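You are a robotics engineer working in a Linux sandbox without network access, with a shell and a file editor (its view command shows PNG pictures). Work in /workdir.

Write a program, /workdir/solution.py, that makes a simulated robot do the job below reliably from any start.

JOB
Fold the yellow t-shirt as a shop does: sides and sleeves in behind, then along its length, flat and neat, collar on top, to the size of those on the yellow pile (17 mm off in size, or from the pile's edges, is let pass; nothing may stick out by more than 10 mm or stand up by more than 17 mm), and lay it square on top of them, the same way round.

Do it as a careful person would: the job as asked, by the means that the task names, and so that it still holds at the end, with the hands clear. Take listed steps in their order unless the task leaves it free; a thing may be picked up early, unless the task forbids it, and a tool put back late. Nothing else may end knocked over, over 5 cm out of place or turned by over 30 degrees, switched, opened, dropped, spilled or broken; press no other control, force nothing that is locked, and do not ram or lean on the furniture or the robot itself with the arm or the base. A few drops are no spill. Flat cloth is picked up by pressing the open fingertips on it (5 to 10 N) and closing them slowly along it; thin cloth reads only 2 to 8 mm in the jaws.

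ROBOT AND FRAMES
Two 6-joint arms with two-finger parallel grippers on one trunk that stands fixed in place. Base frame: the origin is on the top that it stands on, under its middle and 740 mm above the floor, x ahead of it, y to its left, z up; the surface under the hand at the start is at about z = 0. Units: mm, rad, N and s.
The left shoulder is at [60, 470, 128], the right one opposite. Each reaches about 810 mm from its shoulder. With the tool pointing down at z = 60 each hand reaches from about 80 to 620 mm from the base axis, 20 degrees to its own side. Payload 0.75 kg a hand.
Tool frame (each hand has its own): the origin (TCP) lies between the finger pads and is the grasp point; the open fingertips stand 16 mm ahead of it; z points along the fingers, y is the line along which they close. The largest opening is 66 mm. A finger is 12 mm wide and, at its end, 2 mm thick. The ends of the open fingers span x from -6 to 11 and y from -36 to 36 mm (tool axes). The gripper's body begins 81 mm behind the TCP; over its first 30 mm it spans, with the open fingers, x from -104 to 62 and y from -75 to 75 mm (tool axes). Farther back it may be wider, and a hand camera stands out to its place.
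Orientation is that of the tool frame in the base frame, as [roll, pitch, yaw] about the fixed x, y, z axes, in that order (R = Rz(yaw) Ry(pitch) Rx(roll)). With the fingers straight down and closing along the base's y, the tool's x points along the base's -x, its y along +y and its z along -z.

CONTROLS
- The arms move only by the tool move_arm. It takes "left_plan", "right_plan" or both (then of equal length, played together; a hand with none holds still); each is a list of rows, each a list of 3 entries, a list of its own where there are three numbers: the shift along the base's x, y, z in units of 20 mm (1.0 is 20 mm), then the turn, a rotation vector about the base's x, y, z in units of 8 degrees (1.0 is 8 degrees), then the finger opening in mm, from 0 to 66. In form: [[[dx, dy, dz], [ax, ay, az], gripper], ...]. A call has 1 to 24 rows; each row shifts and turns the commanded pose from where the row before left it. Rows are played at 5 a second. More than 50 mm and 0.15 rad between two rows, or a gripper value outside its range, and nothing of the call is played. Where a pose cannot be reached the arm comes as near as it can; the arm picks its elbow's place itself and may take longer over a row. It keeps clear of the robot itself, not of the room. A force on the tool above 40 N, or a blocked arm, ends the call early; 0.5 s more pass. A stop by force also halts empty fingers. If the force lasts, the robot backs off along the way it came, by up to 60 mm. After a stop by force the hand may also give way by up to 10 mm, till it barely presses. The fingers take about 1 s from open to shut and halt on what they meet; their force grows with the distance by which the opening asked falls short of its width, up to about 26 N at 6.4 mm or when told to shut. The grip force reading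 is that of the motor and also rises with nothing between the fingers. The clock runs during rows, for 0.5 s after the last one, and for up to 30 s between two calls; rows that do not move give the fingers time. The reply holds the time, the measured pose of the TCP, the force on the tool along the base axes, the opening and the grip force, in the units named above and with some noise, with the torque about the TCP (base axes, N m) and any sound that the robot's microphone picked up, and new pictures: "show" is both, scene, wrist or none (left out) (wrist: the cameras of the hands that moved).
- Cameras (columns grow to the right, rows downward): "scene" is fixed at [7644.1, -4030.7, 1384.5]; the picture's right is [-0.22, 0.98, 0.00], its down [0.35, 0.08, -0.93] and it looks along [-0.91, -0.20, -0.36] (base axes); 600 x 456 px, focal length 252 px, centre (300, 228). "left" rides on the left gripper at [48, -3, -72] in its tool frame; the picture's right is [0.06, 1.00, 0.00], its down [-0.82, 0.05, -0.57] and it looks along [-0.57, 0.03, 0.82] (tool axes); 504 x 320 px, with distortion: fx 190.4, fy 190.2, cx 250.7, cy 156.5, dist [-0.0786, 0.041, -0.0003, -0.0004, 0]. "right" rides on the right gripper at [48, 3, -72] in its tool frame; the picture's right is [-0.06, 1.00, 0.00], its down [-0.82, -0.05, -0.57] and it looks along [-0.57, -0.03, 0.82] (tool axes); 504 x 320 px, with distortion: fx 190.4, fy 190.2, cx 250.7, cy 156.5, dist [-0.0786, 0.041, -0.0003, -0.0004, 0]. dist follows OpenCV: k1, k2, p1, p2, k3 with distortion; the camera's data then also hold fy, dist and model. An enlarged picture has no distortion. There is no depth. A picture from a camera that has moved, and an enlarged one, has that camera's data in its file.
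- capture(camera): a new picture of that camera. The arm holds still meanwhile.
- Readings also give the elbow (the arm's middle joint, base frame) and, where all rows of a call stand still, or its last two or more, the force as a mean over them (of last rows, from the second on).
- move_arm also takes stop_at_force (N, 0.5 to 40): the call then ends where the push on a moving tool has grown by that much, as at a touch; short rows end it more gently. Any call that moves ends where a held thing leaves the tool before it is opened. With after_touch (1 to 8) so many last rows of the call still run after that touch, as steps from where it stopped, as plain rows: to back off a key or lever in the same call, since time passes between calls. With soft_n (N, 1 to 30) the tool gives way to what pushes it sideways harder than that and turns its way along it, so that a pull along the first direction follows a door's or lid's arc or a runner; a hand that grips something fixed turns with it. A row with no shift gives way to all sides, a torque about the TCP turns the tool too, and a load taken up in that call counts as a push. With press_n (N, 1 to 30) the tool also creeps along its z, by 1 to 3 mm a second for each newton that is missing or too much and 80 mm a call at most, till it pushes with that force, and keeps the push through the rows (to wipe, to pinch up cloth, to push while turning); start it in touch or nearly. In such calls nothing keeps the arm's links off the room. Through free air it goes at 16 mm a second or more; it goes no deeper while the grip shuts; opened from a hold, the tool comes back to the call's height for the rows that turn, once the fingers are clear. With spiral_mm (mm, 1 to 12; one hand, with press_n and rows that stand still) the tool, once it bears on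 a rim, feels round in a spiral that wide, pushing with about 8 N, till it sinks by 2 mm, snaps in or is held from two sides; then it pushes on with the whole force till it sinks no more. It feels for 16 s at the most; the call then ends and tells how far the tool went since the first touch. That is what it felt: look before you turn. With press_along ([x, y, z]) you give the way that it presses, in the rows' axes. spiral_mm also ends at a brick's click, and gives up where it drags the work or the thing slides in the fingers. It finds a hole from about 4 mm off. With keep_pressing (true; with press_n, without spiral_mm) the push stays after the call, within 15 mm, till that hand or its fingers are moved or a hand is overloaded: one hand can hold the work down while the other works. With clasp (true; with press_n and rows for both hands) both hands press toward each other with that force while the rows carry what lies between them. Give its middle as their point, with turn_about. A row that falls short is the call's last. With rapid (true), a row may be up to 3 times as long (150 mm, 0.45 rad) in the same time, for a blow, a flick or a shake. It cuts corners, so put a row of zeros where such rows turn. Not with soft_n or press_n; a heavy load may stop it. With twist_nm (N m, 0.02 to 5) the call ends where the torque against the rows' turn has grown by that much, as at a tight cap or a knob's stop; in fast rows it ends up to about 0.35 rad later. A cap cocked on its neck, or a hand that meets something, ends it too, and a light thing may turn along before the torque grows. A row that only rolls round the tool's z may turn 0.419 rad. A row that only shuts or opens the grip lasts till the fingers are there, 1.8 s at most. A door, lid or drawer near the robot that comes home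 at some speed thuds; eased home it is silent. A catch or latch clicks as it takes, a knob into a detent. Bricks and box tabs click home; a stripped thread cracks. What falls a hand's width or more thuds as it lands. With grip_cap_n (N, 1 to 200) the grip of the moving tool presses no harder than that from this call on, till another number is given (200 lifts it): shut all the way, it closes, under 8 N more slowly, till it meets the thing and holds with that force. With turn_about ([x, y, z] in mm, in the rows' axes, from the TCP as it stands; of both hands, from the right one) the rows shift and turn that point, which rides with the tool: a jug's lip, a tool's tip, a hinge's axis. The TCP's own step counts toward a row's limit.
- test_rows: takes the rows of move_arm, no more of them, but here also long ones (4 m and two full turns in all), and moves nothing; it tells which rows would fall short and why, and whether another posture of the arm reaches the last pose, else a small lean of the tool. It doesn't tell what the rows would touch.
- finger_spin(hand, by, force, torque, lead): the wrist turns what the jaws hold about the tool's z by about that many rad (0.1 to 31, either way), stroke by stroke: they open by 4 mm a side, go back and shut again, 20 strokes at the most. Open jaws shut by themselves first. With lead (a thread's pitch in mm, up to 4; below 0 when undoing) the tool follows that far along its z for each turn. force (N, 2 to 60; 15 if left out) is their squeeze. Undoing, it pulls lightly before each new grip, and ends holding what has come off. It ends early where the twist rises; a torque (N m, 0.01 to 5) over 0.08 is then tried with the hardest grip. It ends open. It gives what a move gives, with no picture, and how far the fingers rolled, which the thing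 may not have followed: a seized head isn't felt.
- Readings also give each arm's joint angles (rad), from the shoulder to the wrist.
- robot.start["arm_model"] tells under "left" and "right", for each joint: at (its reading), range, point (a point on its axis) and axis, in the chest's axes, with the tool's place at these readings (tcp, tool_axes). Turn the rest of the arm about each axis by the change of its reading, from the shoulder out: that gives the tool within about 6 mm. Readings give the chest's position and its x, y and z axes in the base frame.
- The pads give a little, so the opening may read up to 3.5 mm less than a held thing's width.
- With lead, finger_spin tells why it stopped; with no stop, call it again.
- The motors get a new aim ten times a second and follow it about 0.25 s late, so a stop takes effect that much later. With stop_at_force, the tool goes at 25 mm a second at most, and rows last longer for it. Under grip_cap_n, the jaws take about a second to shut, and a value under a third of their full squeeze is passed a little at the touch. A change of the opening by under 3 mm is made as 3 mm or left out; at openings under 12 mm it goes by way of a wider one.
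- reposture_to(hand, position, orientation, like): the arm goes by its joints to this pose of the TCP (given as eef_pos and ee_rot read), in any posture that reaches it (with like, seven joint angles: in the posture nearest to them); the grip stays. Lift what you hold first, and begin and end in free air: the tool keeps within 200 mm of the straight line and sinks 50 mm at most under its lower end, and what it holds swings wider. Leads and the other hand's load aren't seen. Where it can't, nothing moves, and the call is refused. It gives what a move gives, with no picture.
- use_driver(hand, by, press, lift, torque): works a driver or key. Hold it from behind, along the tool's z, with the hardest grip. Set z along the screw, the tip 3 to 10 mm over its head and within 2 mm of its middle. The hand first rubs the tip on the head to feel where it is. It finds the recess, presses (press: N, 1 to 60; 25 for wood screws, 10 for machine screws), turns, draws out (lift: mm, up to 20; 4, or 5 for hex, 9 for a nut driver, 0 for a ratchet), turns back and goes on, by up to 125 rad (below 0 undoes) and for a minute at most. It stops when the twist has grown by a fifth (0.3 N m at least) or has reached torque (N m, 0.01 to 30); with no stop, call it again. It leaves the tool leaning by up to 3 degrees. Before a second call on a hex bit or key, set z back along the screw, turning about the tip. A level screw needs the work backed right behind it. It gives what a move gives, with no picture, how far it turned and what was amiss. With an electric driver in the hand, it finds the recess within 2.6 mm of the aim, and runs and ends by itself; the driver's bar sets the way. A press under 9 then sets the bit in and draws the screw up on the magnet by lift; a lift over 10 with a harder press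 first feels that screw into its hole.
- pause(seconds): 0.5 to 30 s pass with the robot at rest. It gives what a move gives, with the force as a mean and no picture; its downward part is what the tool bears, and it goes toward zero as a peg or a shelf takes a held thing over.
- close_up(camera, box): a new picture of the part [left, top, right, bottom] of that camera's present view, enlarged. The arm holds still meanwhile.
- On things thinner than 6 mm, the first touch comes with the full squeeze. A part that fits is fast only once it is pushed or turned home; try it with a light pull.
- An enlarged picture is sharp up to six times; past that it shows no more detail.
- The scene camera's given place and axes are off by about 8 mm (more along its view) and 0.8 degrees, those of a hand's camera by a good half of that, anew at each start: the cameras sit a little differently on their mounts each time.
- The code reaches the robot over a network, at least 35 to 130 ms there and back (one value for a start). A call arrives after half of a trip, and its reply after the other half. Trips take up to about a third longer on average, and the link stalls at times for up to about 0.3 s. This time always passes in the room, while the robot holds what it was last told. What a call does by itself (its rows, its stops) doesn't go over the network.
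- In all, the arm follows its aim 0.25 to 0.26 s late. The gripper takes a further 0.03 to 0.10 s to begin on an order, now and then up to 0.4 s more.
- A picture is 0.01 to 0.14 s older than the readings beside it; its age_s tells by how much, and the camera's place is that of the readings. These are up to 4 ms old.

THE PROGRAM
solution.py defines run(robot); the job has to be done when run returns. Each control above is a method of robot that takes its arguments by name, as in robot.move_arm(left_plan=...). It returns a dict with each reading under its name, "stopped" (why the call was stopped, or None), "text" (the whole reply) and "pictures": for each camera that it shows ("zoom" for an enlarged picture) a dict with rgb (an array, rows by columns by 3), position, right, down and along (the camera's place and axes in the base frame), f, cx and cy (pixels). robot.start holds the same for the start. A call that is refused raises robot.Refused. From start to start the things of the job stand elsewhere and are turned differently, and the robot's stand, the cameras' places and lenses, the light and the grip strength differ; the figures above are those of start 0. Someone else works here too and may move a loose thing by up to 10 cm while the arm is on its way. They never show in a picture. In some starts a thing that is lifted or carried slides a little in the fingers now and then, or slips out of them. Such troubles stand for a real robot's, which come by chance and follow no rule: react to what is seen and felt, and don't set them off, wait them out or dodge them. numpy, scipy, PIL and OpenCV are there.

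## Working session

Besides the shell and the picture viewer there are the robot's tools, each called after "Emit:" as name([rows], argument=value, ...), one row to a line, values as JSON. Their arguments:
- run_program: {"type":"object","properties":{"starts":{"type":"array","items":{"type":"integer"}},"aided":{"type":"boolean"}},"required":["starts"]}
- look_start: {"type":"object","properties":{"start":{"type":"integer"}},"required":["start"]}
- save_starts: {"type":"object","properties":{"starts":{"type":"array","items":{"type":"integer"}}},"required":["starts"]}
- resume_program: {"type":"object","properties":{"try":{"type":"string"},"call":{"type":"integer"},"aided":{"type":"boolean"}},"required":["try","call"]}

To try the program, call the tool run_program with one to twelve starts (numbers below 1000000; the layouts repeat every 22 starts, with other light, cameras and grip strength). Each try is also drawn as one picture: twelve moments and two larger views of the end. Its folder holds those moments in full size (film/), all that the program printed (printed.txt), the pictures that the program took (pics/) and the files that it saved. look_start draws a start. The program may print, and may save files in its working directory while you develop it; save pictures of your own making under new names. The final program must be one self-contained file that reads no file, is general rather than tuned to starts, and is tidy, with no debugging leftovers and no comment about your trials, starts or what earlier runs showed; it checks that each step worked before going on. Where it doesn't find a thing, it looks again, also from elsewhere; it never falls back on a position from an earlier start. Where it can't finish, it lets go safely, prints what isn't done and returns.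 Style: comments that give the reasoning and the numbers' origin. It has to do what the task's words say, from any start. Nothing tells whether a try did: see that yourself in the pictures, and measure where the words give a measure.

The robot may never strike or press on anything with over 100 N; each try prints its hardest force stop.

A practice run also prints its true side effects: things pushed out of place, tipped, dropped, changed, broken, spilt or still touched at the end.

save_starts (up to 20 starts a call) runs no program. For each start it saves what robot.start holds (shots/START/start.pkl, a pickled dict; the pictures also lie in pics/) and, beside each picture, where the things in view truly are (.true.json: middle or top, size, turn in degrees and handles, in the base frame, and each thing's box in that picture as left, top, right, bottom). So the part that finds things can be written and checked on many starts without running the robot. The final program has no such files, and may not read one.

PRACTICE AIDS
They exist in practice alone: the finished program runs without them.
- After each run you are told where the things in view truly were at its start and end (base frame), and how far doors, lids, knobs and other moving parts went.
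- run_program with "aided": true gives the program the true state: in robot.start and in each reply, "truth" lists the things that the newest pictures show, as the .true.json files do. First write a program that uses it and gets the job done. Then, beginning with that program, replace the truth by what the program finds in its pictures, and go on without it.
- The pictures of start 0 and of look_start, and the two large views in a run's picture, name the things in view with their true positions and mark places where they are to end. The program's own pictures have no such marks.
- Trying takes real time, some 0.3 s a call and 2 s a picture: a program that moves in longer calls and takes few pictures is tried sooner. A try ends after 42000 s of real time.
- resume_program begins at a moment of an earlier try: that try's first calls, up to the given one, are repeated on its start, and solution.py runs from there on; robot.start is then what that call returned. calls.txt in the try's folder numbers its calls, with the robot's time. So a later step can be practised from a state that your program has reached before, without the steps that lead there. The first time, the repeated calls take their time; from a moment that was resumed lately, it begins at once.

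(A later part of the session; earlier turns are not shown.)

```bash
cd /workdir/dev; cat p6_spread.py
```

```text
# ---------------------------------------------------------------------------
# Spreading the shirt: it is hung from two points and drawn onto the table,
# by turns towards the robot and away from it, till it lies flat.
# ---------------------------------------------------------------------------
FLAT_AREA = 140000.     # of the shirt without a wrinkle, in square millimetres
PRINT = 3700            # the cells that the whole print covers in a plan view
WIDEST = 440.           # the span at which both hands still reach all over the work place


def far_ends(shirt, frame):
    """The two points of a heap that lie farthest apart, but away from the print, which marks the shirt's middle."""
    rim = shirt.plan.xy[np.abs(shirt.depth - 21) < shirt.plan.cell / 2][::2]
    ink = shirt.printed()
    shy = np.maximum(0, 85 - np.linalg.norm(rim - np.median(ink, axis=0), axis=1)) if len(ink) > 60 else np.zeros(len(rim))
    spans = np.linalg.norm(rim[:, None] - rim, axis=2)
    worth = spans * (spans < WIDEST) - shy[:, None] - shy
    pair = rim[list(np.unravel_index(worth.argmax(), worth.shape))]
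    # The hand on the pile's side reaches round the pole, so it gets the point that lies farther out.
    outer = np.argmax(frame.local(pair) @ (1, -0.8))
    return {hand: pair[outer if sign < 0 else 1 - outer] for hand, sign in sides_of(frame).items()}


def flaws(shirt, yoke, miss):
    """How badly the shirt's upper part and its hem are spread; 1 is about what the folding can put up with.

    A sleeve may be tucked in a good deal: it comes out when the side is turned.
    """
    room = reaches(shirt, yoke)
    sleeves, hem = room[:, STATIONS < 170].max(1), room[:, -5:-2].mean(1)
    NOTE("flaw", (FLAT_AREA - shirt.area) / 15000, miss / 1.7, sleeves, hem, len(shirt.printed()))  # DEV
    return (max(miss / 1.7, (205 - sleeves.min()) / 55, len(shirt.printed()) / 200),
            max((FLAT_AREA - shirt.area) / 15000, (WIDTH + 5 - hem.sum()) / 15, np.ptp(hem) / 65))


def squaring(frame, points):
    """The turn that brings the line between the two hands' points square across the frame."""
    return wrap(heading(sides_of(frame)["left"] * frame.axes[1]) - heading(points["left"] - points["right"]))


class Hold:
    """A point for each hand to hang the shirt by, and the frame's end that they are then laid at: far (1) or near (-1).

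    The fingers close along `across`, which a heap leaves free.  `taut` tells that the cloth between the points lies flat.
    """

    def __init__(self, arms, frame, points, end, across=None, taut=False):
        self.arms, self.frame, self.points, self.end, self.taut = arms, frame, points, end, taut
        line = points["left"] - points["right"]
        self.heap, self.across = across is None, heading(line) if across is None else across
        self.span, self.turn = np.linalg.norm(line), squaring(frame, points)
        self.spots, self.costs = {}, {}

    def within_reach(self):
        """Seeks spots at which both hands can pinch at once, with room in the wrists for the turn that follows."""
        beside, leans = None, inward_leans(self.points)
        for hand in farther_first(self.points):
            point, goal = self.points[hand], self.frame.world((LENGTH / 2, 150 * sides_of(self.frame)[hand]))
            self.spots[hand], self.costs[hand] = landing(
                self.arms, hand, point, 3 * self.heap, self.across, rad(90 if self.heap else 45), leans[hand], 0, beside,
                self.turn - wrap(bearing(hand, goal) - bearing(hand, point)))
            beside = posture(hand, self.spots[hand]) if self.costs[hand] < HOPELESS else None
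        NOTE("hold", self.end, round(math.degrees(self.turn)), self.points, self.costs)  # DEV
        return max(self.costs.values()) < HOPELESS


def holds(arms, shirt, frame, end, wobble):
    """The ways to take the shirt next, the best first.  `end` tells whose turn it is: the hem's (1) or the yoke's (-1).

    A shirt that shows neither is taken by two corners of whatever outline it has, chosen anew by the `wobble`.
    """
    (yoke, yoke_miss), (hem, hem_miss) = shirt.match(YOKE), shirt.match(HEM, 25)
    yoke_doubt, hem_doubt = yoke_miss / 2.2, hem_miss / 6      # other parts of an outline fit no better than that
    # A shirt that shows half of its print or more is turned over, by laying the held edge at the other end.
    face = -1 if len(shirt.printed()) > PRINT / 2 else 1
    NOTE("doubts", round(yoke_doubt, 2), round(hem_doubt, 2), face, round(math.degrees(wrap(hem.angle + math.pi - frame.angle))))  # DEV

    def edge(angle, side):
        """By the two corners that lie towards an angle; seen that way, the hands stand as in the frame (1) or swapped."""
        inner = shirt.plan.xy[shirt.depth > 17]
        local = Frame((0, 0), angle).local(inner)
        return Hold(arms, frame, {h: inner[np.argmax(local @ (1, 0.8 * side * sign))] for h, sign in sides_of(frame).items()},
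                    side * face, angle)

    if min(yoke_doubt, hem_doubt) > 1:
        if shirt.area < 0.42 * FLAT_AREA:
            points = far_ends(shirt, frame)
            return [Hold(arms, frame, points, -1), Hold(arms, frame, {h: points[other(h)] for h in HANDS}, -1)]
        return [edge(frame.angle + wobble + math.pi * (side < 0), side) for side in (end, -end)]
    down = yoke.angle if yoke_doubt < hem_doubt else hem.angle + math.pi
    by_hem, by_yoke = edge(down, face), edge(down + math.pi, -face)
    by_hem.taut = abs(by_hem.span - (WIDTH - 30)) < 35
    shoulders = {h: yoke.world((60, 125 * face * sign)) for h, sign in sides_of(frame).items()}
    if yoke_doubt < 1 and abs(wrap(yoke.angle - down)) < rad(30) and shirt.inside([*shoulders.values()]).min() > 5:
        by_yoke = Hold(arms, frame, shoulders, -1, yoke.angle, True)
    if abs(by_hem.turn) < rad(50):
        return [by_hem, by_yoke][::end]
    # The hands can turn the shirt by a good quarter.  One that lies the wrong way round is first hung by a side.
    sides = sorted((edge(down + turn, side) for turn in (-math.pi / 2, math.pi / 2) for side in (-1, 1)), key=lambda hold: abs(hold.turn))
    return [hold for hold in [by_hem, by_yoke][::1 if hem_doubt < 1 else -1] + sides if abs(hold.turn) < rad(125)]


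def seize(arms, point, z, across):
    """Pinches the cloth with the hand that reaches it best.  Returns that hand, if it got hold."""
    options = {h: landing(arms, h, point, z, across, rad(90)) for h in HANDS}
    hand = min(HANDS, key=lambda h: options[h][1] + (h != nearer(point)))
    spot, cost = options[hand]
    if cost < HOPELESS:
        stand_back(arms, other(hand))
        stand_off(arms, {hand: spot})
        pinch(arms, {hand: spot}, 30, height=56, force=6)
        if Move(arms, [hand]).to({hand: shifted(spot, z=25)}).play() and holding(arms, [hand]):
            return hand
        set_down(arms)
    return None


def fetch(arms, point, goal):
    """Draws a point of the cloth a hand's length towards a goal.  Returns whether that could be done."""
    way = unit(goal - point) * min(130, np.linalg.norm(goal - point))
    STAGE("fetch")  # DEV
    hand = seize(arms, point, 1, heading(way))
    if hand:
        Move(arms, [hand]).to({hand: aloft(arms, hand, point + way, 14, arms.spot[hand][3])[0]}).play()
        let_go(arms, [hand], 36)
    return hand is not None


class Line:
    """Both hands, with the cloth held between them."""

    def __init__(self, arms):
        self.arms, self.held = arms, dict(arms.spot)
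        line = (self.held["left"] - self.held["right"])[:2]
        self.middle, self.span, self.side = self.held["right"][:2] + line / 2, np.linalg.norm(line), heading(line)

    def spots(self, centre, z, span, turn):
        """The spots that have the line's middle there and the line turned by that much, and their strain."""
        half = span / 2 * towards(self.side + turn)
        return both_aloft(self.arms, {"left": centre + half, "right": centre - half}, z,
                          {h: self.held[h][3] + turn for h in HANDS})

    def stretch(self):
        """Parts the hands step by step till the cloth holds them back.  Returns the span at which it is just taut."""
        arms = self.arms
        across = unit((arms.spot["left"] - arms.spot["right"])[:2])

        def spans():
            return np.array([(arms.spot["left"] - arms.spot["right"])[:2], (arms.tip("left") - arms.tip("right"))[:2]]) @ across

        # The two arms give 2 mm for each newton and the grip slips at about 10 N, hence the short steps.
        slack = []
        while holding(arms, HANDS) and spans()[0] < WIDEST and all(strain(arms, h, arms.spot[h], 0) < 5 for h in HANDS):
            Move(arms, HANDS).to({h: shifted(arms.spot[h], sign * 6.5 * across) for h, sign in zip(HANDS, (1, -1))}).play()
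            slack.append(spans() @ (1, -1))
            if slack[-1] > min(*slack, 1) + 6:
                break
        NOTE("stretch", np.array(slack), spans())  # DEV
        return spans()[1] - 4


def trail(arms, frame):
    """If one hand holds the shirt, lifts it clear, shakes it loose and draws it out along the frame's middle."""
    held = [h for h in HANDS if arms.grip[h] == 0 and holding(arms, [h])]
    if len(held) == 1:
        hand = held[0]
        stand_back(arms, other(hand))
        move, roll = Move(arms, held), arms.spot[hand][3] - bearing(hand, arms.spot[hand])
        aside, hang = 45 * sides_of(frame)[hand], LENGTH + 50
        way = [(arms.spot[hand][:2], max(arms.spot[hand][2], 330), 42)] + [
            (frame.world((u, aside)), z, step) for u, z, step in
            ((200, hang, 42), (260, hang, 60), (170, hang, 60), (260, hang, 60), (380, hang - 50, 42), (90, 45, 42), (50, 14, 30))]
        for point, z, step in way:
            move.to({hand: aloft(arms, hand, point, z, roll + bearing(hand, point))[0]}, step)
        move.play()
    set_down(arms)


def hang_and_lay(table, frame, hold):
    """Lifts the shirt by a hold till it hangs free, and draws it onto the frame.  Returns whether both hands kept it.

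    If the span that makes it taut is not known, that is felt for, and the cloth is shaken out.
    """
    arms = table.arms
    STAGE(f"hang heap={hold.heap} end={hold.end}")  # DEV
    stand_off(arms, hold.spots)
    pinch(arms, hold.spots, 30 if hold.heap else 28, height=56 if hold.heap else 35, force=6)
    line, way = Line(arms), hold.end * frame.axes[0]
    if not (Move(arms, HANDS).to({h: make_spot(s, 45, s[3], s[4:]) for h, s in line.held.items()}).play() and holding(arms, HANDS)):
        set_down(arms)
        return False
    # How long the cloth hangs; a heap is also dragged some way, which rolls out corners that have landed tucked under.
    length, drag = (300, 75) if hold.heap else (400 if hold.end > 0 else 380, 0)
    top, rest = max(length + 35, 370), frame.world((LENGTH - 27 if hold.end > 0 else 45, 0))
    centre, turn = rest - way * (0.65 * length + 25), squaring(frame, line.held)
    # Only a small heap is sure to have slack between the hands.
    span = hold.span + 5 if hold.taut else line.span + (30 if hold.heap and line.span < 230 else -8)
    move = Move(arms, HANDS).to(line.spots((line.middle + centre) / 2, 0.55 * top, (span + line.span) / 2, 0.7 * turn)[0], 42)
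    move.to(line.spots(centre, top, span, turn)[0], 42)
    if not hold.taut:
        move.play(learn=1)
        span, move = line.stretch(), Move(arms, HANDS)
        if not holding(arms, HANDS):
            trail(arms, frame)
            return False
        for shift in (50, -50, 50):
            move.to(line.spots(centre + way * shift, top, span - 10, turn)[0], 105 if top < 400 else 55)

    def trouble(place):
        spots, cost = line.spots(place, 12, span, turn)
        return cost + sum(max(0., 45 - table.pile.beyond(spot)) for spot in spots.values())

    rest = easiest([(np.hypot(*shift) / 15, rest + np.array(shift) @ frame.axes)
                    for shift in itertools.product(-hold.end * np.arange(0, 91, 30), (-50, -25, 0, 25, 50))], trouble)[0]
    NOTE("rest", frame.local(rest), span, round(math.degrees(turn)))  # DEV
    # What is dragged comes down nearer to the middle between the arms, where both reach it well.
    touch = rest - way * (length + drag) - (0, 0.55 * drag * np.sign(frame.origin[1]))
    for place, z, step in ((touch - 10 * way, top, 42), (touch - 10 * way, top, 42), (touch, length - 15, 42),
                           (rest - 45 * way, 45, 42), (rest, 12, 30)):
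        move.to(line.spots(place, z, span, turn)[0], step, rows=2)
    if not move.play():
        if not holding(arms, HANDS) and arms.tip("left")[2] > 150:
            trail(arms, frame)
            return False
        Move(arms, HANDS).to(line.spots(rest, 20, span, turn)[0]).play()
    let_go(arms, HANDS, 38, dict.fromkeys(HANDS, 8 * way))
    return True


def spread(table, shirt):
    """Gets the shirt to lie flat and face down, with its collar towards the robot.  Returns it and its yoke's frame."""
    arms, frame, end = table.arms, table.work_place(), 1
    for attempt in range(22):
        options = holds(arms, shirt, frame, end, rad(45) * (0, 0, 1, -1, 0)[attempt % 5])
        hold = next((hold for hold in options if hold.within_reach()), None)
        if hold is None:
            hand = max(HANDS, key=options[0].costs.get)
            goal = frame.world((LENGTH / 3, 70 * sides_of(frame)[hand]))
            if not (fetch(arms, options[0].points[hand], goal) or fetch(arms, shirt.centre, goal)):
                raise Trouble("the shirt is out of reach")
            shirt = table.find_shirt(Frame((shirt.centre * 2 + goal) / 3, 0).area((-170, 170), (-170, 170)), 8)
            continue
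        laid = hang_and_lay(table, frame, hold)
        FAKE(table, frame, "flat")  # DEV
        if attempt == 0:
            table.find_pile()     # it may have been moved meanwhile
            frame = table.work_place()
        shirt = table.find_shirt(frame.shirt_spots(), 5)
        yoke, miss = shirt.match(YOKE)
        upper, hem = flaws(shirt, yoke, miss)
        if abs(wrap(yoke.angle - frame.angle)) < rad(22) and max(upper, hem) < min(0.95 + 0.05 * attempt, 1.3):
            return shirt, yoke
        if laid:      # it is the end that hangs down that comes right
            end = 1 if hold.end < 0 or (hem < 1 and attempt % 3 == 1) else -1
    raise Trouble("the shirt would not spread out flat")


def unfold(table):
    """Undoes a folding that has gone wrong: one hand lifts the shirt by its collar, off the table or off the pile."""
    arms, frame, pile = table.arms, table.work_place(), table.pile
    for attempt in range(3):
        try:
            shirt = table.find_shirt(frame.shirt_spots(120, False), 10)
            points = shirt.plan.xy[shirt.depth > 14 + 6 * attempt]
            point, level = points[np.linalg.norm(points - frame.origin, axis=1).argmin()], 0
        except Trouble:
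            point, level = pile.world((80 - 50 * attempt, 0)), pile.top
        STAGE("unfold")  # DEV
        if seize(arms, point, level, frame.angle + math.pi / 2):
            trail(arms, frame)
            FAKE(table, frame, "flat")  # DEV
            return table.find_shirt(frame.shirt_spots(), 8)
    raise Trouble("the shirt could not be picked up again")
```

```bash
cd /workdir/dev; cat p7_fold.py
```

```text
# ---------------------------------------------------------------------------
# Folding a shirt that lies spread and face down.
# ---------------------------------------------------------------------------
BITE = 19.      # of the cloth's edge, that the fingers take to turn a side in
# Half of the narrow shirt's width at each station.  Its ends are kept narrower, as they spread while the packet hangs.
PROFILE = PACKET[1] / 2 - np.interp(np.abs(STATIONS - PACKET[0]), (35, 125), (1.5, 6.5))


def middle_line(shape, yoke):
    """The yoke's frame, turned half way towards the middle of the tail so that both flaps get wide enough."""
    tail = (STATIONS > 280) & (STATIONS < 390)
    one, two = reaches(shape, yoke)[:, tail]
    return Frame(yoke.origin, yoke.angle + 0.6 * np.median((one - two) / 2 / STATIONS[tail]))


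def chest_line(shape, frame):
    """The frame that runs midway between the two sides of the narrow shirt's upper half."""
    stations = frame.local(shape.outline)[:, 0].min() + np.arange(50., 200, 10)
    one, two = reaches(shape, frame, stations)
    slope, offset = np.polyfit(stations, (one - two) / 2, 1)
    return Frame(frame.world((0, offset)), frame.angle + slope)


class Turn:
    """One hand's turning in of a side by its outermost cloth.

    A zone is the u near which that is sought, the fold's distance from the middle line, and the shift along u
    that keeps the flap's edge taut.
    """

    def __init__(self, arms, hand, shape, frame, sign, zone):
        self.arms, self.hand, self.frame, self.sign = arms, hand, frame, sign
        level, self.half, self.pull = zone
        self.outward = sign * frame.axes[1]
        points = shape.plan.xy[shape.depth > 9]
        points = points[shape.inside(points + BITE * self.outward) > 0]
        u, v = frame.local(points).T
        point = points[np.argmax(sign * v - 0.012 * (u - level) ** 2)]
        self.grip = Grip(arms, hand, point + BITE * self.outward, -self.outward, BITE)

    def way(self):
        """The pinched point goes to its mirror image in the fold line, less what the fold's bend takes up."""
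        spot = self.grip.spot
        u, out = self.frame.local(spot) * (1, self.sign)
        goal = min(2 * self.half - out + 4, self.half - 14)
        height = 0.38 * (out - goal) + 12
        self.note = (self.hand, self.sign, round(u), round(out), round(goal))  # DEV
        pull = self.pull if self.pull < 100 else np.clip(self.pull - u, 0, 45)
        return [aloft(self.arms, self.hand, self.frame.world((u + share * pull, self.sign * (out + share * (goal - out)))), z, spot[3],
                      (1 - share) * spot[4:] + share * rad(12) * self.outward)[0]
                for share, z in ((0.2, 0.8 * height), (0.65, height), (1, 13))]

    def postures(self):
        return [posture(self.hand, spot) for spot in [self.grip.start()] + self.way()]


def turn_in(arms, shape, frame, needs):
    """Turns in the first of the needed (side, zone), and another with the other hand if the two keep apart.

    Returns those that were held to the end.
    """
    turns = {h: Turn(arms, h, shape, frame, *needs[0]) for h in HANDS}
    first = min(HANDS, key=lambda h: turns[h].grip.cost + 0.002 * np.linalg.norm(turns[h].grip.spot[:3] - SHOULDER[h]))
    if turns[first].grip.cost > HOPELESS:
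        raise Trouble("a side of the shirt is out of reach")
    turns, jobs, second = {first: turns[first]}, {first: needs[0]}, other(first)
    for sign, zone in needs[1:]:
        if sign != needs[0][0] and zone != needs[0][1] and all(n[0] != sign for n in needs[:needs.index((sign, zone))]):
            turn = Turn(arms, second, shape, frame, sign, zone)
            if turn.grip.cost < 6 and all(arm_gap({first: a, second: b}) > 55
                                          for a, b in zip(turns[first].postures(), turn.postures())):
                turns[second], jobs[second] = turn, (sign, zone)
                break
    else:
        stand_back(arms, second)
    held = take(arms, {h: t.grip for h, t in turns.items()}, 7)
    if held:
        ways, move = {h: turns[h].way() for h in held}, Move(arms, held)
        NOTE("  turn", [turns[h].note for h in held])  # DEV
        for k in range(3):
            move.to({h: way[k] for h, way in ways.items()}, step=30)
        move.play()
    done = [jobs[h] for h in held if holding(arms, [h])]
    let_go(arms, turns, 28, {h: -t.outward * 14 * (h in held) for h, t in turns.items()})
    return done


def smooth_in(arms, frame, sign, u, reach, bulge):
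    """Rolls a flap farther in by stroking it: the fold follows by two thirds of the stroke, and springs back 6 mm."""
    outward = sign * frame.axes[1]
    point = frame.world((u, sign * (reach - 18)))
    options = {h: landing(arms, h, point, 4, frame.angle, lean=-rad(10) * outward) for h in HANDS}
    hand = min(HANDS, key=lambda h: options[h][1])
    spot, stroke = options[hand][0], -outward * min(1.5 * (bulge + 6), 44)
    NOTE("  smooth", hand, sign, u, round(reach), round(np.linalg.norm(stroke)))  # DEV
    stand_back(arms, other(hand))
    stand_off(arms, {hand: spot})
    Move(arms, [hand]).to({hand: shifted(spot, z=35)}, 24).play(learn=1)
    pressed = pressing(hand, shifted(spot, z=-3), 0, beyond=0)
    move = Move(arms, [hand]).to({hand: pressed}, 14).to({hand: shifted(pressed, stroke)}, 11).to()
    move.to({hand: shifted(spot, stroke, 100)}).play()


def even_out(table, shirt, frame):
    """Strokes the narrow shirt's sides in where they bulge.  Returns it and its frame."""
    for _ in range(6):
        room = reaches(shirt, frame)
        # The shirt may lie in a slight bend.  That is allowed for only in part, which keeps the collar in the middle.
        bend = np.polyval(np.polyfit(STATIONS[:-3], (room[0] - room[1])[:-3] / 2, 2), STATIONS)
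        bulges = room - np.outer((0.7, -0.7), bend) - PROFILE
        side = bulges.max(1).argmax()
        NOTE("room", *room[:, ::3].round().astype(int), bulges.max(1).round())  # DEV
        if bulges.max() < 5:
            break
        STAGE("smooth")  # DEV
        near = np.abs(STATIONS - STATIONS[bulges[side].argmax()]) < 65
        u = np.clip(STATIONS[near & (bulges[side] > bulges.max() - 3)].mean(), 66, 388)    # both fingers on the flap
        under = np.abs(STATIONS - u) < 35
        smooth_in(table.arms, frame, 1 - 2 * side, u, room[side][under].mean(), bulges[side][under].mean())
        shirt = table.find_shirt(frame.shirt_spots(110, False), 7)
    return shirt, chest_line(shirt, frame)


def fold_sides(table, shirt, yoke):
    """Turns both sides and sleeves in over the back.  Returns the narrow shirt and its frame."""
    arms, frame = table.arms, middle_line(shirt, yoke)
    zones = [(150, V.get("half", 82), V.get("pull", 5)), (432, 81, ends(shirt, frame, 0, 60)[1] - 12)]
    needs = [(sign, zone) for zone in zones for sign in (-1, 1)]
    for _ in range(12):
        STAGE("side")  # DEV
        done = turn_in(arms, shirt, frame, needs)
        needs = [need for need in needs if need not in done]
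        if not needs: FAKE(table, frame, "strip")  # DEV
        shirt = table.find_shirt(frame.shirt_spots(160 if needs else 120, bool(needs)), 7)
        room = reaches(shirt, frame)
        NOTE("room", frame.origin, round(math.degrees(frame.angle), 1), *room[:, ::3].round().astype(int))  # DEV
        needs = needs or [(sign, (STATIONS[side.argmax()], 88, 0)) for sign, side in zip((1, -1), room) if side.max() > 124]
        if not needs:
            break
    else:
        raise Trouble("the sides would not stay turned in")
    return even_out(table, shirt, frame)


class End:
    """The far end of the narrow shirt or of the packet, to be held near its two corners.

    `held` is each grip's (u, v) in the frame in which the cloth lies.
    """

    def __init__(self, arms, shape, frame, bite):
        self.arms, self.frame, self.bite, self.grips = arms, frame, bite, {}
        last = ends(shape, frame, 0, 60)[1]
        room = reaches(shape, frame, np.array([last - bite]))[:, 0]
        self.inset = np.clip(room.mean() - 66, 20, 28)
        places = {h: sign * (room[int(sign < 0)] - self.inset) for h, sign in sides_of(frame).items()}
        self.held = {h: np.array([ends(shape, frame, v)[1] - bite, v]) for h, v in places.items()}

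    def take(self, height, least, thick):
        """Pinches both corners and lifts them a little.  Where a hand holds less than the least thickness, both let go.

        Only upright fingers pinch surely, and the grippers are too bulky to stand upright side by side,
        so the first one leans out of the way before the second one comes.
        """
        arms, ahead, beside = self.arms, self.frame.axes[0], None
        points = {h: self.frame.world(uv) for h, uv in self.held.items()}
        for hand in farther_first(points)[::-1]:
            across = -sides_of(self.frame)[hand] * self.frame.axes[1]
            grip = self.grips[hand] = Grip(arms, hand, points[hand] + self.bite * ahead, -ahead, self.bite, thick,
                                           rad(8), rad(20), beside, self.inset * across)
            NOTE("grip", hand, grip.spot, grip.cost)  # DEV
            if beside is None:
                stand_back(arms, other(hand))
            if not take(arms, {hand: grip}, height, 23 + 2 * height) or arms.width(hand) < least:
                break
            if beside is None:
                spot = aloft(arms, hand, grip.spot[:2] + 6 * across, 11, grip.spot[3], rad(40) * across, depth=HELD)[0]
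                Move(arms, [hand]).to({hand: spot}).play()
                beside = posture(hand, spot)
        else:
            Move(arms, HANDS).to(self.spots(points, 35)[0]).play()
            NOTE("lifted", [arms.width(h) for h in HANDS])  # DEV
            if min(map(arms.width, HANDS)) > least:
                return True
            Move(arms, HANDS).to(self.spots(points, 12)[0]).play()
        let_go(arms, self.grips, self.bite + 8, dict.fromkeys(self.grips, 16 * ahead))
        return False

    def spots(self, points, z, lean=(0., 0.), turn=0., depth=HELD):
        """The spots that have the held cloth over these points, and their strain."""
        spots, cost = both_aloft(self.arms, points, z, {h: g.spot[3] + turn for h, g in self.grips.items()},
                                 {h: inward + lean for h, inward in inward_leans(points).items()}, depth)
        NOTE("   way", round(z), round(cost, 1), {h: forward(h, posture(h, s))[1][:, 2] for h, s in spots.items()})  # DEV
        return spots, cost


def fold_length(table, shirt, frame):
    """Folds the narrow shirt's tail up over its back and sleeves.  Returns the packet and its frame."""
    arms, ahead = table.arms, frame.axes[0]
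    for attempt in range(5):
        STAGE("length")  # DEV
        # Each of the four layers reads 0.8 mm.  Their ends may be staggered, and then fewer have to do.
        hem = End(arms, shirt, frame, 30 + 3 * attempt)
        if hem.take(6, max(2.1 - 0.3 * attempt, 1.2), 4.5):
            break
        shirt = table.find_shirt(frame.shirt_spots(110, False), 7)
    else:
        raise Trouble("the hem could not be pinched")
    collar = frame.local(shirt.outline)[:, 0].min()
    line = collar + PACKET[0] - 6      # the packet gets that much longer from hanging and being patted
    middle = sum(hem.held.values())[1] / 2

    def way(share, z):
        points = {h: frame.world((u + share * 2 * (line - u), v - share * middle)) for h, (u, v) in hem.held.items()}
        return hem.spots(points, z, share * rad(12) * ahead)[0]

    Move(arms, HANDS).to(way(0.25, 105), 40).to(way(0.52, 160), 40).to(way(0.88, 60), 40).play(learn=1)
    Move(arms, HANDS).to(way(1, 24), 30).play()
    NOTE("held at end", [arms.width(h) for h in HANDS], hem.held, collar)  # DEV
    let_go(arms, HANDS, hem.bite + 10, dict.fromkeys(HANDS, -20 * ahead))
    FAKE(table, frame, "packet")  # DEV
    packet = table.find_shirt(frame.area((collar - 10, line + 10), (-110, 110)), 14)
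    return packet, chest_line(packet, frame)
```

```bash
cd /workdir/dev; cat p8_stack.py
```

```text
# ---------------------------------------------------------------------------
# Laying the folded shirt on the pile.
# ---------------------------------------------------------------------------
LEEWAY = 17.    # what the job lets pass, in size and from the pile's edges


def check_packet(packet, frame):
    """The u of the packet's two ends, and its width, if its size will do and nothing sticks out."""
    collar, fold = np.percentile(frame.local(packet.points)[:, 0], [0.1, 99.5])
    room = reaches(packet, frame, np.arange(collar + 35, fold - 15, 10))
    size = np.array([fold - collar, np.percentile(room, 75, axis=1).sum()]) + (10, 6)     # it grows so much by being laid
    NOTE("packet", frame.origin, round(frame.angle, 2), round(fold - collar), size.round(), (room.max(1) - np.median(room, axis=1)).round(), room.sum(0)[::4].round())  # DEV
    if np.abs(size - PACKET).max() > LEEWAY - 1 or (room.max(1) - np.percentile(room, 75, axis=1)).max() > 10:
        raise Trouble(f"the shirt has folded up untidily or to the wrong size, {size[0]:.0f} by {size[1]:.0f} mm")
    return collar, fold, np.median(room.sum(0))


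def stack(table, packet, frame):
    """Lays the packet, which lies chest down, on the pile with its chest up.  Returns its width.

    It is lifted by its fold till it hangs, let down beyond the pile's collar end and drawn back over the pile.
    """
    arms = table.arms
    for attempt in range(4):
        collar, last, width = check_packet(packet, frame)
        table.find_pile()
        KEEP("bare", _KEEP["piles"][-1]); KEEP("bare_T", TRUTH(arms, "folded yellow t-shirt")); NOTE("true pile", _KEEP["bare_T"]); STAGE("stack")  # DEV
        fold = End(arms, packet, frame, 32)
        if fold.take(13, 5.6 - 0.3 * attempt, 5):      # seven of the eight layers
            break
        packet = table.find_shirt(frame.area((-10, 240), (-110, 110)), 14)
        frame = chest_line(packet, frame)
    else:
        raise Trouble("the folded shirt could not be picked up")
    # The hanging end trails towards the side that it comes from, so the packet is held turned against that.
    pile, top = table.pile, table.pile.top
    pile = Frame(pile.origin, pile.angle - rad(3) * np.sign(pile.local(frame.origin)[1]))
    pile = Frame(pile.world(V.get("off", (0, 0))[:2]), pile.angle + rad(V.pop("off", (0, 0, 0))[2]))  # DEV
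    middle, grip = (collar + last) / 2, sum(fold.held.values())[0] / 2
    NOTE("grips", fold.held, collar, last)  # DEV
    # Where the packet would lie if it were swung over, about the line through the two grips.
    here = Frame(frame.world((2 * grip - middle, 0)), frame.angle)
    between = Frame((here.origin + pile.origin) / 2, here.angle + wrap(pile.angle - here.angle) / 2)

    def spots(place, ahead, z, pitch):
        points = {h: place.world((middle - grip + ahead, v)) for h, (_, v) in fold.held.items()}
        # The thick cloth leaves the fingers straight and only then bends, as if they were 19 mm longer.
        depth = place.axes.T @ np.diag([-19, HELD]) @ place.axes
        return fold.spots(points, z, rad(pitch) * place.axes[0], wrap(place.angle - frame.angle), depth)

    def go(steps, size, **options):
        if not holding(arms, HANDS):
            trail(arms, frame)
            raise Trouble("the folded shirt has slipped from the fingers")
        move = Move(arms, HANDS)
        for step in steps:
            move.to(spots(*step)[0], size)
        move.play(**options)
        arms.view("right"); t = TRUTH(arms); NOTE("hang", t and pile.local(np.array([t["neck"], t["centre"]])).round().tolist(), t and t["neck"][2], [arms.width(h) for h in HANDS], [np.r_[pile.local(arms.tip(h)), arms.tip(h)[2]].round().tolist() for h in HANDS])  # DEV

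    hang = grip - collar + 8
    high, low = hang + top + 20, hang + 25
    far = next((a for a in hang + np.arange(22, -30, -8) if spots(pile, a, low, 10)[1] < 6), hang - 30)
    go([(here, -0.25 * hang, 0.68 * hang, -12), (here, -0.3 * hang, high, 0), (between, 0.6 * hang, high, 0),
        (pile, far - 15, high, 10), (pile, far, low, 10)], 36, learn=0.7)
    go([(pile, 0.65 * hang, hang + 3, 15), (pile, 0.48 * hang, (hang + top + 83) / 2, 20), (pile, 0.3 * hang, top + 80, 25),
        (pile, 29, top + 45, 20)], 26, learn=1)
    go([(pile, 3, top + 24, 15), (pile, 3, top + 16, 15)], 16)
    let_go(arms, HANDS, fold.bite + 10, dict.fromkeys(HANDS, -20 * pile.axes[0]))
    stand_back(arms, *HANDS)
    return width


class Lie:
    """How the packet lies on the pile, in the pile's frame."""

    def __init__(self, table, width):
        pile, views = table.pile, table.overlook()
        patches = cloth_patches(Plan(pile.origin, 190, 1.5), views, pile.top + 10)
        LAID(table, views)  # DEV
        if not patches or patches[0].inside(pile.spots(-35, (2, 2))).min() < 0 or len(patches[0].printed()) < PRINT / 2:
            raise Trouble("the shirt does not lie on the pile with its chest up")
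        shape = patches[0]
        self.ink = pile.local(shape.printed()).mean(0)
        # A collar that hangs over the pile's end looks short, but the print's middle is always 120 mm from its tips.
        self.ends = np.array([np.mean([ends(shape, pile, v)[0] for v in range(-54, 55, 18)]),
                              max(np.mean([ends(shape, pile, v, 35)[1] for v in (-45, 45)]), self.ink[0] + 115)])
        self.stations = np.linspace(self.ends[0] + 30, self.ends[1] - 50, 7)
        seen = reaches(shape, pile, self.stations)
        seen += 0.3 * np.maximum(seen - PACKET[1] / 2 - 3, 0)      # so does a side that hangs over
        # From here the pile's own outline seems to reach out 85 mm; the packet's side may lie farther in than that.
        self.sides = np.where(seen < 90, np.minimum(seen, width + 4 - seen[::-1]), seen)
        self.skew = np.poly1d(np.polyfit(self.stations, (self.sides[0] - self.sides[1]) / 2, 1))
        NOTE("lies", self.ends.round(), *seen[:, ::2].round().astype(int), self.ink.round(), self.skew([-85, 75]).round())  # DEV

    def worst(self):
        """The greatest distance between an edge of the packet and the pile's."""
        return max(np.abs(np.abs(self.ends) + 2 - PACKET[0] / 2).max(), np.abs(self.sides.max(1) - PACKET[1] / 2).max())

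    def remedy(self):
        """The edge to pinch, the way in from it and the way to draw it, to undo the greatest error; None if it is small.

        A side that is drawn near one end turns the packet about its other end.
        """
        along = self.ends.mean() + 2
        end, u = max((-85, -62), (75, 52), key=lambda pair: abs(self.skew(pair[0])))
        if along > max(9, abs(self.skew(end))):
            return np.array([max(self.ends[0], self.ends[1] - PACKET[0]), self.skew(-100)]), np.array([1, 0]), np.array([-along, 0])
        if abs(self.skew(end)) < 9 and along > -12:
            return None
        sign = -np.sign(self.skew(end))
        edge = np.array([u, sign * np.interp(u, self.stations, self.sides[int(sign < 0)])])
        lengthwise = np.sign(u) * max(np.sign(u) * (60 * sign * self.skew[1] - along), -9)     # more would buckle it
        return edge, np.array([0, -sign]), np.array([lengthwise, -self.skew(u)])


def tug(table, edge, inward, way):
    """Pinches the packet's edge on the pile, lifts it a little and draws it along.  All is given in the pile's frame.

    The pile holds the cloth too fast for it to be pushed, and a pinch of only the upper layers would just shear it.
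    """
    arms, pile = table.arms, table.pile
    # The second try is nearer to the side's middle, in case the tail ends short.
    first, second = pile.world([edge, (edge + (edge @ inward) * inward) / 2])
    inward, way = inward @ pile.axes, way @ pile.axes
    for edge, bite, least in ((first, 30, 4.8), (second, 37, 3.4)):
        grips = {h: Grip(arms, h, edge, inward, bite, 6, rad(8), rad(30), level=pile.top) for h in HANDS}
        hand = min(HANDS, key=lambda h: grips[h].cost + 2 * (h != nearer(edge)))
        grip = grips[hand]
        STAGE("shift"); NOTE("lies tug", hand, pile.local(edge).round(), (way @ pile.axes.T).round(), round(grip.cost, 1))  # DEV
        if grip.cost > HOPELESS:
            return False
        stand_back(arms, other(hand))
        stand_off(arms, {hand: grip.start()})
        pinch(arms, {hand: grip.start()}, grip.opening, {hand: grip.stage}, 49, 7)
        spot, full = shifted(grip.spot, arms.tip(hand)[:2] - grip.spot[:2], 12), arms.width(hand) > least
        move = Move(arms, [hand]).to({hand: spot}, 14)
        if full:
            move.to({hand: shifted(spot, z=12)}).to({hand: shifted(spot, way, 12)}, 8).to().to({hand: shifted(spot, way)}, 10)
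        move.play()
        let_go(arms, [hand], bite + 10, {hand: -20 * inward})
        if full:
            return True
    return False


def pat(table):
    """Presses the air out of the packet on the pile, from the sleeves, which bulge most, to the fold."""
    arms, pile, hand = table.arms, table.pile, nearer(table.pile.origin)
    STAGE("pat")  # DEV
    first = landing(arms, hand, pile.origin, pile.top + 10, pile.angle + math.pi / 2, rad(20))[0]
    places = [(u, v * (-1) ** k) for k, u in enumerate((52, 10, -36, -82)) for v in (42, -42)]
    spots = [aloft(arms, hand, pile.world(place), first[2], first[3])[0] for place in places]
    stand_back(arms, other(hand))
    stand_off(arms, {hand: spots[0]})
    move = Move(arms, [hand])
    for spot in spots:
        above = {hand: shifted(spot, z=45)}
        move.to(above, grip=50).to().to({hand: spot}, 16).to({hand: pressing(hand, spot, 2, 50)}).to().to(above, 25)
    move.to({hand: shifted(spots[-1], z=120)}).play()


def square_up(table, width):
    """Draws the packet square with the pile where that is needed, pats it flat and checks the outcome."""
    for _ in range(2):
        for _ in range(3):
            remedy = Lie(table, width).remedy()
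            if remedy is None or not tug(table, *remedy):
                break
        pat(table)
        off = Lie(table, width).worst()
        if off < LEEWAY - 3:
            return
    if off > LEEWAY:
        raise Trouble(f"the folded shirt lies {off:.0f} mm from an edge of the pile")


# ---------------------------------------------------------------------------
# The whole job.
# ---------------------------------------------------------------------------
def fold_and_stack(table, rounds=3):
    """Goes through all the steps, and begins again from the start where one has failed."""
    for attempt in range(rounds):
        try:
            shirt, yoke = spread(table, unfold(table) if attempt else table.find_shirt(table.heap, 10))
            shirt, yoke = UPSET(table, shirt, yoke)  # DEV
            strip, frame = fold_sides(table, shirt, yoke)
            packet, frame = fold_length(table, strip, frame)
            FAIL("packet")  # DEV
            square_up(table, stack(table, packet, frame))
            FAIL("pile")  # DEV
            return
        except (Trouble, table.arms.robot.Refused) as trouble:
            NOTE("TROUBLE", trouble)  # DEV
            if attempt == rounds - 1:
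                raise
            print(f"Beginning again: {trouble}.")
            set_down(table.arms)


def run(robot):
    arms = Arms(robot)
    try:
        table = Table(arms, survey(arms))
        PICK(table.pile)  # DEV
        fold_and_stack(table)
        print("The shirt is folded and lies on the pile.")
    except (Trouble, robot.Refused) as trouble:
        print(f"The shirt is not folded and on the pile: {trouble}.")
    except Exception: import traceback; NOTE("CRASH", traceback.format_exc()); print("crash")  # DEV
    finally:
        DUMP()  # DEV
        with contextlib.suppress(Trouble, robot.Refused):
            set_down(arms)
            stand_back(arms, *HANDS)
```

```bash
cd /workdir/dev; cat ed.py; cat dryall.sh; cat t57.py; cat t48.py; cat off.py | head -60; ls
```

```text
def sub(f,a,b,n=1):
    s=open('/workdir/dev/'+f).read(); assert a in s,(f,a); open('/workdir/dev/'+f,'w').write(s.replace(a,b) if n==0 else s.replace(a,b,n))
#!/bin/bash
cd /workdir/dev; export OMP_NUM_THREADS=1 OPENBLAS_NUM_THREADS=1
echo "$@" | tr ' ' '\n' | xargs -P2 -I{} sh -c 'python3 fk.py x.py {} > /tmp/dry/out{}.txt 2>&1'
for s in "$@"; do echo "--- $(tail -1 /tmp/dry/out$s.txt | cut -c1-150)  FAKE: $(grep FAKE /tmp/dry/out$s.txt | awk '{print $2,$3,$NF}' | sed 's/\[array.*,//' | sort | uniq -c | tr -s ' ' | tr '\n' ';' | cut -c1-200)"
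awk '/^=====/{st=$2" "$NF} /^TIGHT|TROUBLE|NO CLEAR/{print "   ",st,substr($0,1,80)} /===== fetch/{print "    fetch"}' /tmp/dry/$s/log.txt | awk '!(/TIGHT/ && $5>8 && $7>4 && $9<30 && $11>-0.05)' | head -6; done
# t57.py RUN...: final outline in the true pile frame
from off import *
import off
for d in sorted(sum([glob.glob(f'/workdir/runs/{r}_start*') for r in sys.argv[1:]],[])):
    if not os.path.exists(d+'/log.pkl'): continue
    K=pickle.load(open(d+'/log.pkl','rb'))[1]
    if 'final' not in K: continue
    t=K.get('pile_T') or K['bare_T']; F=Frame(t['centre'][:2],rad(t['yaw']+90)); vs=UNPACK(K['final'])
    sh=cloth_patches(Plan(F.origin,190,1.5),vs,72)[0]; l=F.local(sh.outline); lo,hi=l.min(0),l.max(0)
    ink=F.local(sh.printed()).mean(0)
    st=np.arange(lo[0]+25,ink[0]+92,3.); r=reaches(sh,F,st)
    step=np.abs(r[:,5:]-r[:,:-5]).max(1)
    print(d[-12:].replace('start',''),'u',lo[0].round(),hi[0].round(),'v',lo[1].round(),hi[1].round(),'size',(hi-lo).round(),'sum',r.sum(0).max().round(),'step',step.round(),'over median',(r.max(1)-np.median(r,1)).round(),'ink',ink.round(),'top',K['final_T']['top_z']-62)
# t48.py RUN [-v]: one-look summary of the length fold and the stacking
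import sys,re,glob
R=sys.argv[1]
for d in sorted(glob.glob(f'/workdir/runs/{R}_start*')):
    try: T=open(d+'/log.txt').read().split('\n')
    except OSError: continue
    s=int(d.split('start')[1]); out=f'== {s} L{s%22} '+' '.join(re.findall(r': ([^,}]*)',next((l for l in T if 'variant' in l),'')))+' '+''.join(l[6] if l[6:8]!='sm' else 'm' for l in T if l.startswith('=====')); on=False
    for l in T:
        l=re.sub(r'\.0\b','',l)
        if l.startswith('===== length'): on=True
        if l.startswith(('TROUBLE','CRASH')): out+='\n '+l[:90]
        if not on: continue
        if l.startswith('=====') and l.split()[1] in('length','stack','shift'): out+='\n '+l.split()[1][:3]
        elif l.startswith('packet'): out+=' '+re.sub(r'\.\s*',' ',' '.join(l.split(']',1)[1].split()[1:]))
        elif l.startswith('  edge'): out+=' e'+l.split()[2]
        elif l.startswith('pinched'): out+=' '+l[10].upper()+l.split('], ')[1].split(',')[0]
        elif l.startswith('lifted'): out+=' '+l[7:]
        elif l.startswith('hang ') and '-v' in sys.argv: out+='\n   '+l.replace(',','')
        elif re.match(r'(laid|final|shifted\d?) top',l):
            c=eval(l.split('local')[1].split('own')[0]); c.sort(key=lambda p:(p[0]>0,p[1]<0))
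            out+=f"\n {l.split()[0]:5} top {float(l.split()[2])-62:.0f} "+str(c).replace(',','')+' n'+l.split('neck')[1]
        elif l.startswith('lies'): out+='\n '+l
    print(out)
# offline helpers
import sys, os, glob, json
for f in ['p0_dev.py']+sorted(glob.glob('/workdir/dev/p[1-8]_*.py')):
    exec(compile(open(os.path.join('/workdir/dev',f)).read(),f,'exec'))
np.set_printoptions(suppress=True,linewidth=200,precision=2)
class FakeRobot:
    def __init__(s,start): s.start=start
def UNPACK(x):
    if isinstance(x,list): return [UNPACK(y) for y in x]
    if isinstance(x,dict):
        if '__view__' in x:
            v=View.__new__(View); v.fellow=np.r_[0,DRAWN_IN]; v.unhidden=None; v.layers=None; v.gain=np.ones(3,np.float32); v.__dict__.update(x['__view__'])
            if v.rgb.ndim<3: v.rgb=np.ascontiguousarray(cv2.imdecode(v.rgb,1)[...,::-1])
            return v
        return {k:UNPACK(v) for k,v in x.items()}
    return x
def load(run):
    L,K=pickle.load(open(f'/workdir/runs/{run}/log.pkl','rb')); return L,UNPACK(K)
def save(path,img): cv2.imwrite(path,np.ascontiguousarray(np.clip(img,0,255).astype(np.uint8)[...,::-1]))
def tile(ims,cols,labels=None):
    ims=[np.clip(i if i.ndim==3 else np.dstack([i]*3),0,255).astype(np.uint8) for i in ims]
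    h=max(i.shape[0] for i in ims);w=max(i.shape[1] for i in ims)
    W=np.zeros((h*((len(ims)+cols-1)//cols),w*cols,3),np.uint8)
    for k,i in enumerate(ims):
        y,x=(k//cols)*h,(k%cols)*w; W[y:y+i.shape[0],x:x+i.shape[1]]=i
        if labels: cv2.putText(W,str(labels[k]),(x+3,y+14),0,.5,(255,0,255),1,cv2.LINE_AA)
    return W
def grid(img,P,step=50):
    """plan image turned so that x is up and y is left, with a labelled grid"""
    im=np.ascontiguousarray(np.clip(img,0,255).astype(np.uint8)[::-1,::-1]); H,W=im.shape[:2]
    x0,y0=P.origin; x1,y1=P.xy[-1,-1]
    for x in range(int(np.ceil(x0/step))*step,int(x1)+1,step):
        r=int(round((x1-x)/P.cell)); cv2.putText(im,str(x),(1,r-2),0,.35,(200,0,0),1,cv2.LINE_AA)
        for y in range(int(np.ceil(y0/step))*step,int(y1)+1,step):
            c=int(round((y1-y)/P.cell)); cv2.drawMarker(im,(c,r),(255,0,0),cv2.MARKER_CROSS,5)
    for y in range(int(np.ceil(y0/step))*step,int(y1)+1,step):
        cv2.putText(im,str(y),(int((y1-y)/P.cell)+2,H-3),0,.35,(200,0,0),1,cv2.LINE_AA)
    return im
def px(P,xy):
    x1,y1=P.xy[-1,-1]; return (int(round((y1-xy[1])/P.cell)),int(round((x1-xy[0])/P.cell)))
def marks(im,P,T):
    if not T: return im
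    for k,c in enumerate(T['own_corners']+[T['neck']]):
        cv2.circle(im,px(P,c),3,(0,0,255),-1); cv2.putText(im,['h0','h1','s2','s3','n'][k],tuple(np.add(px(P,c),(4,-3)).tolist()),0,.4,(0,0,255),1,cv2.LINE_AA)
    return im
PL=json.load(open('/workdir/dev/piles.json'))
def layout(s):
    L,K=load(f'012_start{s}' if s<11 else f'013_start{s}')
    V=K['scan']+K['survey']; G={h:np.ones(3,np.float32) for h in HANDS}
    for v in V: v.gain=G[v.hand]
    balance(V); return L,K
def fake_table(s):
    q=PL[str(s)]; p=Pile.__new__(Pile); Frame.__init__(p,q[:2],rad(q[2])); p.top=62
    T=Table.__new__(Table); T.plan=Plan((0,0),850,5.); T.pile=p
    T.margin,T.things=pickle.load(open(f'/tmp/table{s}.pkl','rb'))[:2]
    T.arms=Arms(FakeRobot(pickle.load(open(f'/workdir/shots/{s}/start.pkl','rb')))); T.arms.skyline=T.skyline; T.arms.side=-1 if s==17 else 1
    return T
build.sh
dryall.sh
e11.py
e12.py
e13.py
e14.py
ed.py
fake.py
fitk.py
fk.py
k13.py
keys.py
lib2.py
mkres.py
mkset.py
mont.py
off.py
old
p0_dev.py
p1_core.py
p2_see.py
p3_shape.py
p4_table.py
p5_hands.py
p6_spread.py
p7_fold.py
p8_stack.py
piles.json
res.py
sfm.py
states.py
t13.py
t14.py
t15.py
t16.py
t17.py
t18.py
t19.py
t20.py
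t21.py
t22.py
t23.py
t24.py
t25.py
t26.py
t27.py
t30.py
t31.py
t32.py
t33.py
t34.py
t35.py
t40.py
t41.py
t42.py
t43.py
t44.py
t45.py
t46.py
t47.py
t48.py
t49.py
t50.py
t51.py
t52.py
t53.py
t54.py
t55.py
t56.py
t57.py
t6.py
var.py
x.py
xr.py
```

```bash
cd /workdir; grep -n -B12 -A6 "STOPPED" runs/037_start372/log.txt | cut -c1-220 | head -90
```

```text
80-#127 t=132.4 wall=809  |l n=9 [615.4 249.8 111.5] e=[ 0.  1. -4.] w=37.8 Fz=5.6 |r n=9 [528.5  19.4 112.9] e=[ 1. -3. -5.] w=37.8 Fz=3.0
81-#128 t=134.8 wall=812 rapid |l n=9 [233.5 405.3 394.2] e=[ 4. -3.  4.] w=65.7 Fz=10.1 |r n=9 [ 191.3 -331.8  392.7] e=[5. 8. 5.] w=65.7 Fz=10.2
82-#129 t=137.2 wall=816 rapid |l n=8 [249.5 302.9 416.4] e=[ 5. -1.  2.] w=65.7 Fz=-16.6 |r n=8 [330.5 -68.3 306.3] e=[2. 3. 0.] w=65.7 Fz=-15.5
83-#138 t=139.1 wall=821 rapid |l n=3 [313.7 357.7 314.4] e=[4. 1. 2.] w=65.7 Fz=5.8 |r n=3 [241.9 -21.4 305.6] e=[ 3.  3. -0.] w=65.7 Fz=10.8
84-#148 t=142.1 wall=827 rapid |l n=8 [412.2 233.9 391. ] e=[ 3. -0.  2.] w=65.7 Fz=-17.3
85-seen 2 hang heap=False end=1 area 131492 centre [367.77 203.4 ] open 0.88 top 26.0 [[601.0, 282.0, 2.0], [517.0, 51.0, 2.0], [180.0, 41.0, 7.0], [335.0, 397.0, 1.0]] [183.0, 266.0, 3.0]
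86-flaw 0.5671833333333334 0.473929 [212.24 223.32] [157.99 133.24] 0
87-===== side call 150
88-#151 t=145.4 wall=832 rapid |r n=8 [ 153.2 -306.5  392.1] e=[5. 6. 5.] w=65.7 Fz=11.3
89-#152 t=147.9 wall=836 rapid |l n=10 [226.4  20.7 101.1] e=[-1. -1.  3.] w=65.7 Fz=5.7
90-  edge left -1.0 74
91-#154 t=149.6 wall=840  |l n=5 [231.6  29.2  40.4] e=[ 2. -0.  5.] w=34.7 Fz=12.9
92:#155 t=151.0 wall=844  |l n=10 [233.5  27.   33.4] e=[ -0. -20.  40.] w=35.3 Fz=-0.6 STOPPED stopped in row 4 (left hand): the force on the tool passed its limit a
93-#156 t=151.8 wall=847  |l n=1 [234.2  27.6  33.6] e=[1. 1. 0.] w=0.0 Fz=-5.3
94-pinched {'left': ([234.2, 27.6, 33.6], 0.0, 1.8)}
95-  slid left [ -1.02 -17.05]
96-#157 t=154.0 wall=850  |l n=8 [235.5  22.4 135. ] e=[ 2. -5.  1.] w=27.9 Fz=-8.4
97-#158 t=156.5 wall=852 rapid |l n=9 [371.1 277.3 388.6] e=[ 4. -3.  3.] w=66.0 Fz=-5.9 |r n=9 [336.6 -63.3 306.3] e=[8. 8. 0.] w=65.7 Fz=-15.5
98-#168 t=158.9 wall=858 rapid |l n=4 [244.2 447.6 388.9] e=[ 4. -2.  3.] w=66.0 Fz=10.1 |r n=4 [142.3 -49.7 307.6] e=[9. 6. 2.] w=65.7 Fz=5.6
99-#177 t=163.9 wall=867 rapid |l n=18 [460.9 196.4 312.8] e=[ 2. -6.  7.] w=66.0 Fz=-15.5
100-seen 3 side area 130979 centre [367.26 202.58] open 0.88 top 26.0 [[601.0, 282.0, 2.0], [517.0, 51.0, 2.0], [180.0, 41.0, 7.0], [335.0, 397.0, 1.0]] [183.0, 266.0, 3.0]
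101-room [167.47 268.68] -18.7 [126 184 196 203 206 175 160 158 155 153 151 151 152] [125 172 223 212 203 189 150 149 148 148 146 141 140]
102-===== side call 179
103-#180 t=167.0 wall=873 rapid |r n=8 [ 124.  -286.6  392. ] e=[ 7. 12.  5.] w=65.7 Fz=10.3
104-#181 t=169.6 wall=877 rapid |l n=10 [229.1  16.3  98.7] e=[ 3. -4.  3.] w=66.0 Fz=6.1
105-  edge left -1.0 74
106-#183 t=171.3 wall=880  |l n=5 [230.   28.2  38.8] e=[ 1. -1.  4.] w=34.4 Fz=8.0
107:#184 t=172.8 wall=885  |l n=10 [231.2  26.5  31.7] e=[ -1. -20.  38.] w=32.9 Fz=-3.4 STOPPED stopped in row 5 (left hand): the force on the tool passed its limit a
108-#185 t=173.6 wall=887  |l n=1 [231.3  26.7  33. ] e=[0. 0. 1.] w=0.0 Fz=-6.3
109-pinched {'left': ([231.3, 26.7, 33.0], 0.0, 4.2)}
110-  slid left [ -2.9  -17.33]
111-#186 t=175.8 wall=890  |l n=8 [235.6  19.2 134.7] e=[ 4. -7.  2.] w=27.6 Fz=-7.6
112-#187 t=178.7 wall=893 rapid |l n=10 [373.  274.1 385. ] e=[ 6. -6.  1.] w=65.4 Fz=-9.1 |r n=10 [339.4 -60.5 307.1] e=[11. 11.  1.] w=65.7 Fz=-14.8
113-#197 t=180.9 wall=899 rapid |l n=4 [240.5 447.5 389.4] e=[ 1. -2.  6.] w=65.4 Fz=11.3 |r n=4 [141.9 -42.6 311.2] e=[ 9. 13.  5.] w=65.7 Fz=10.0
```

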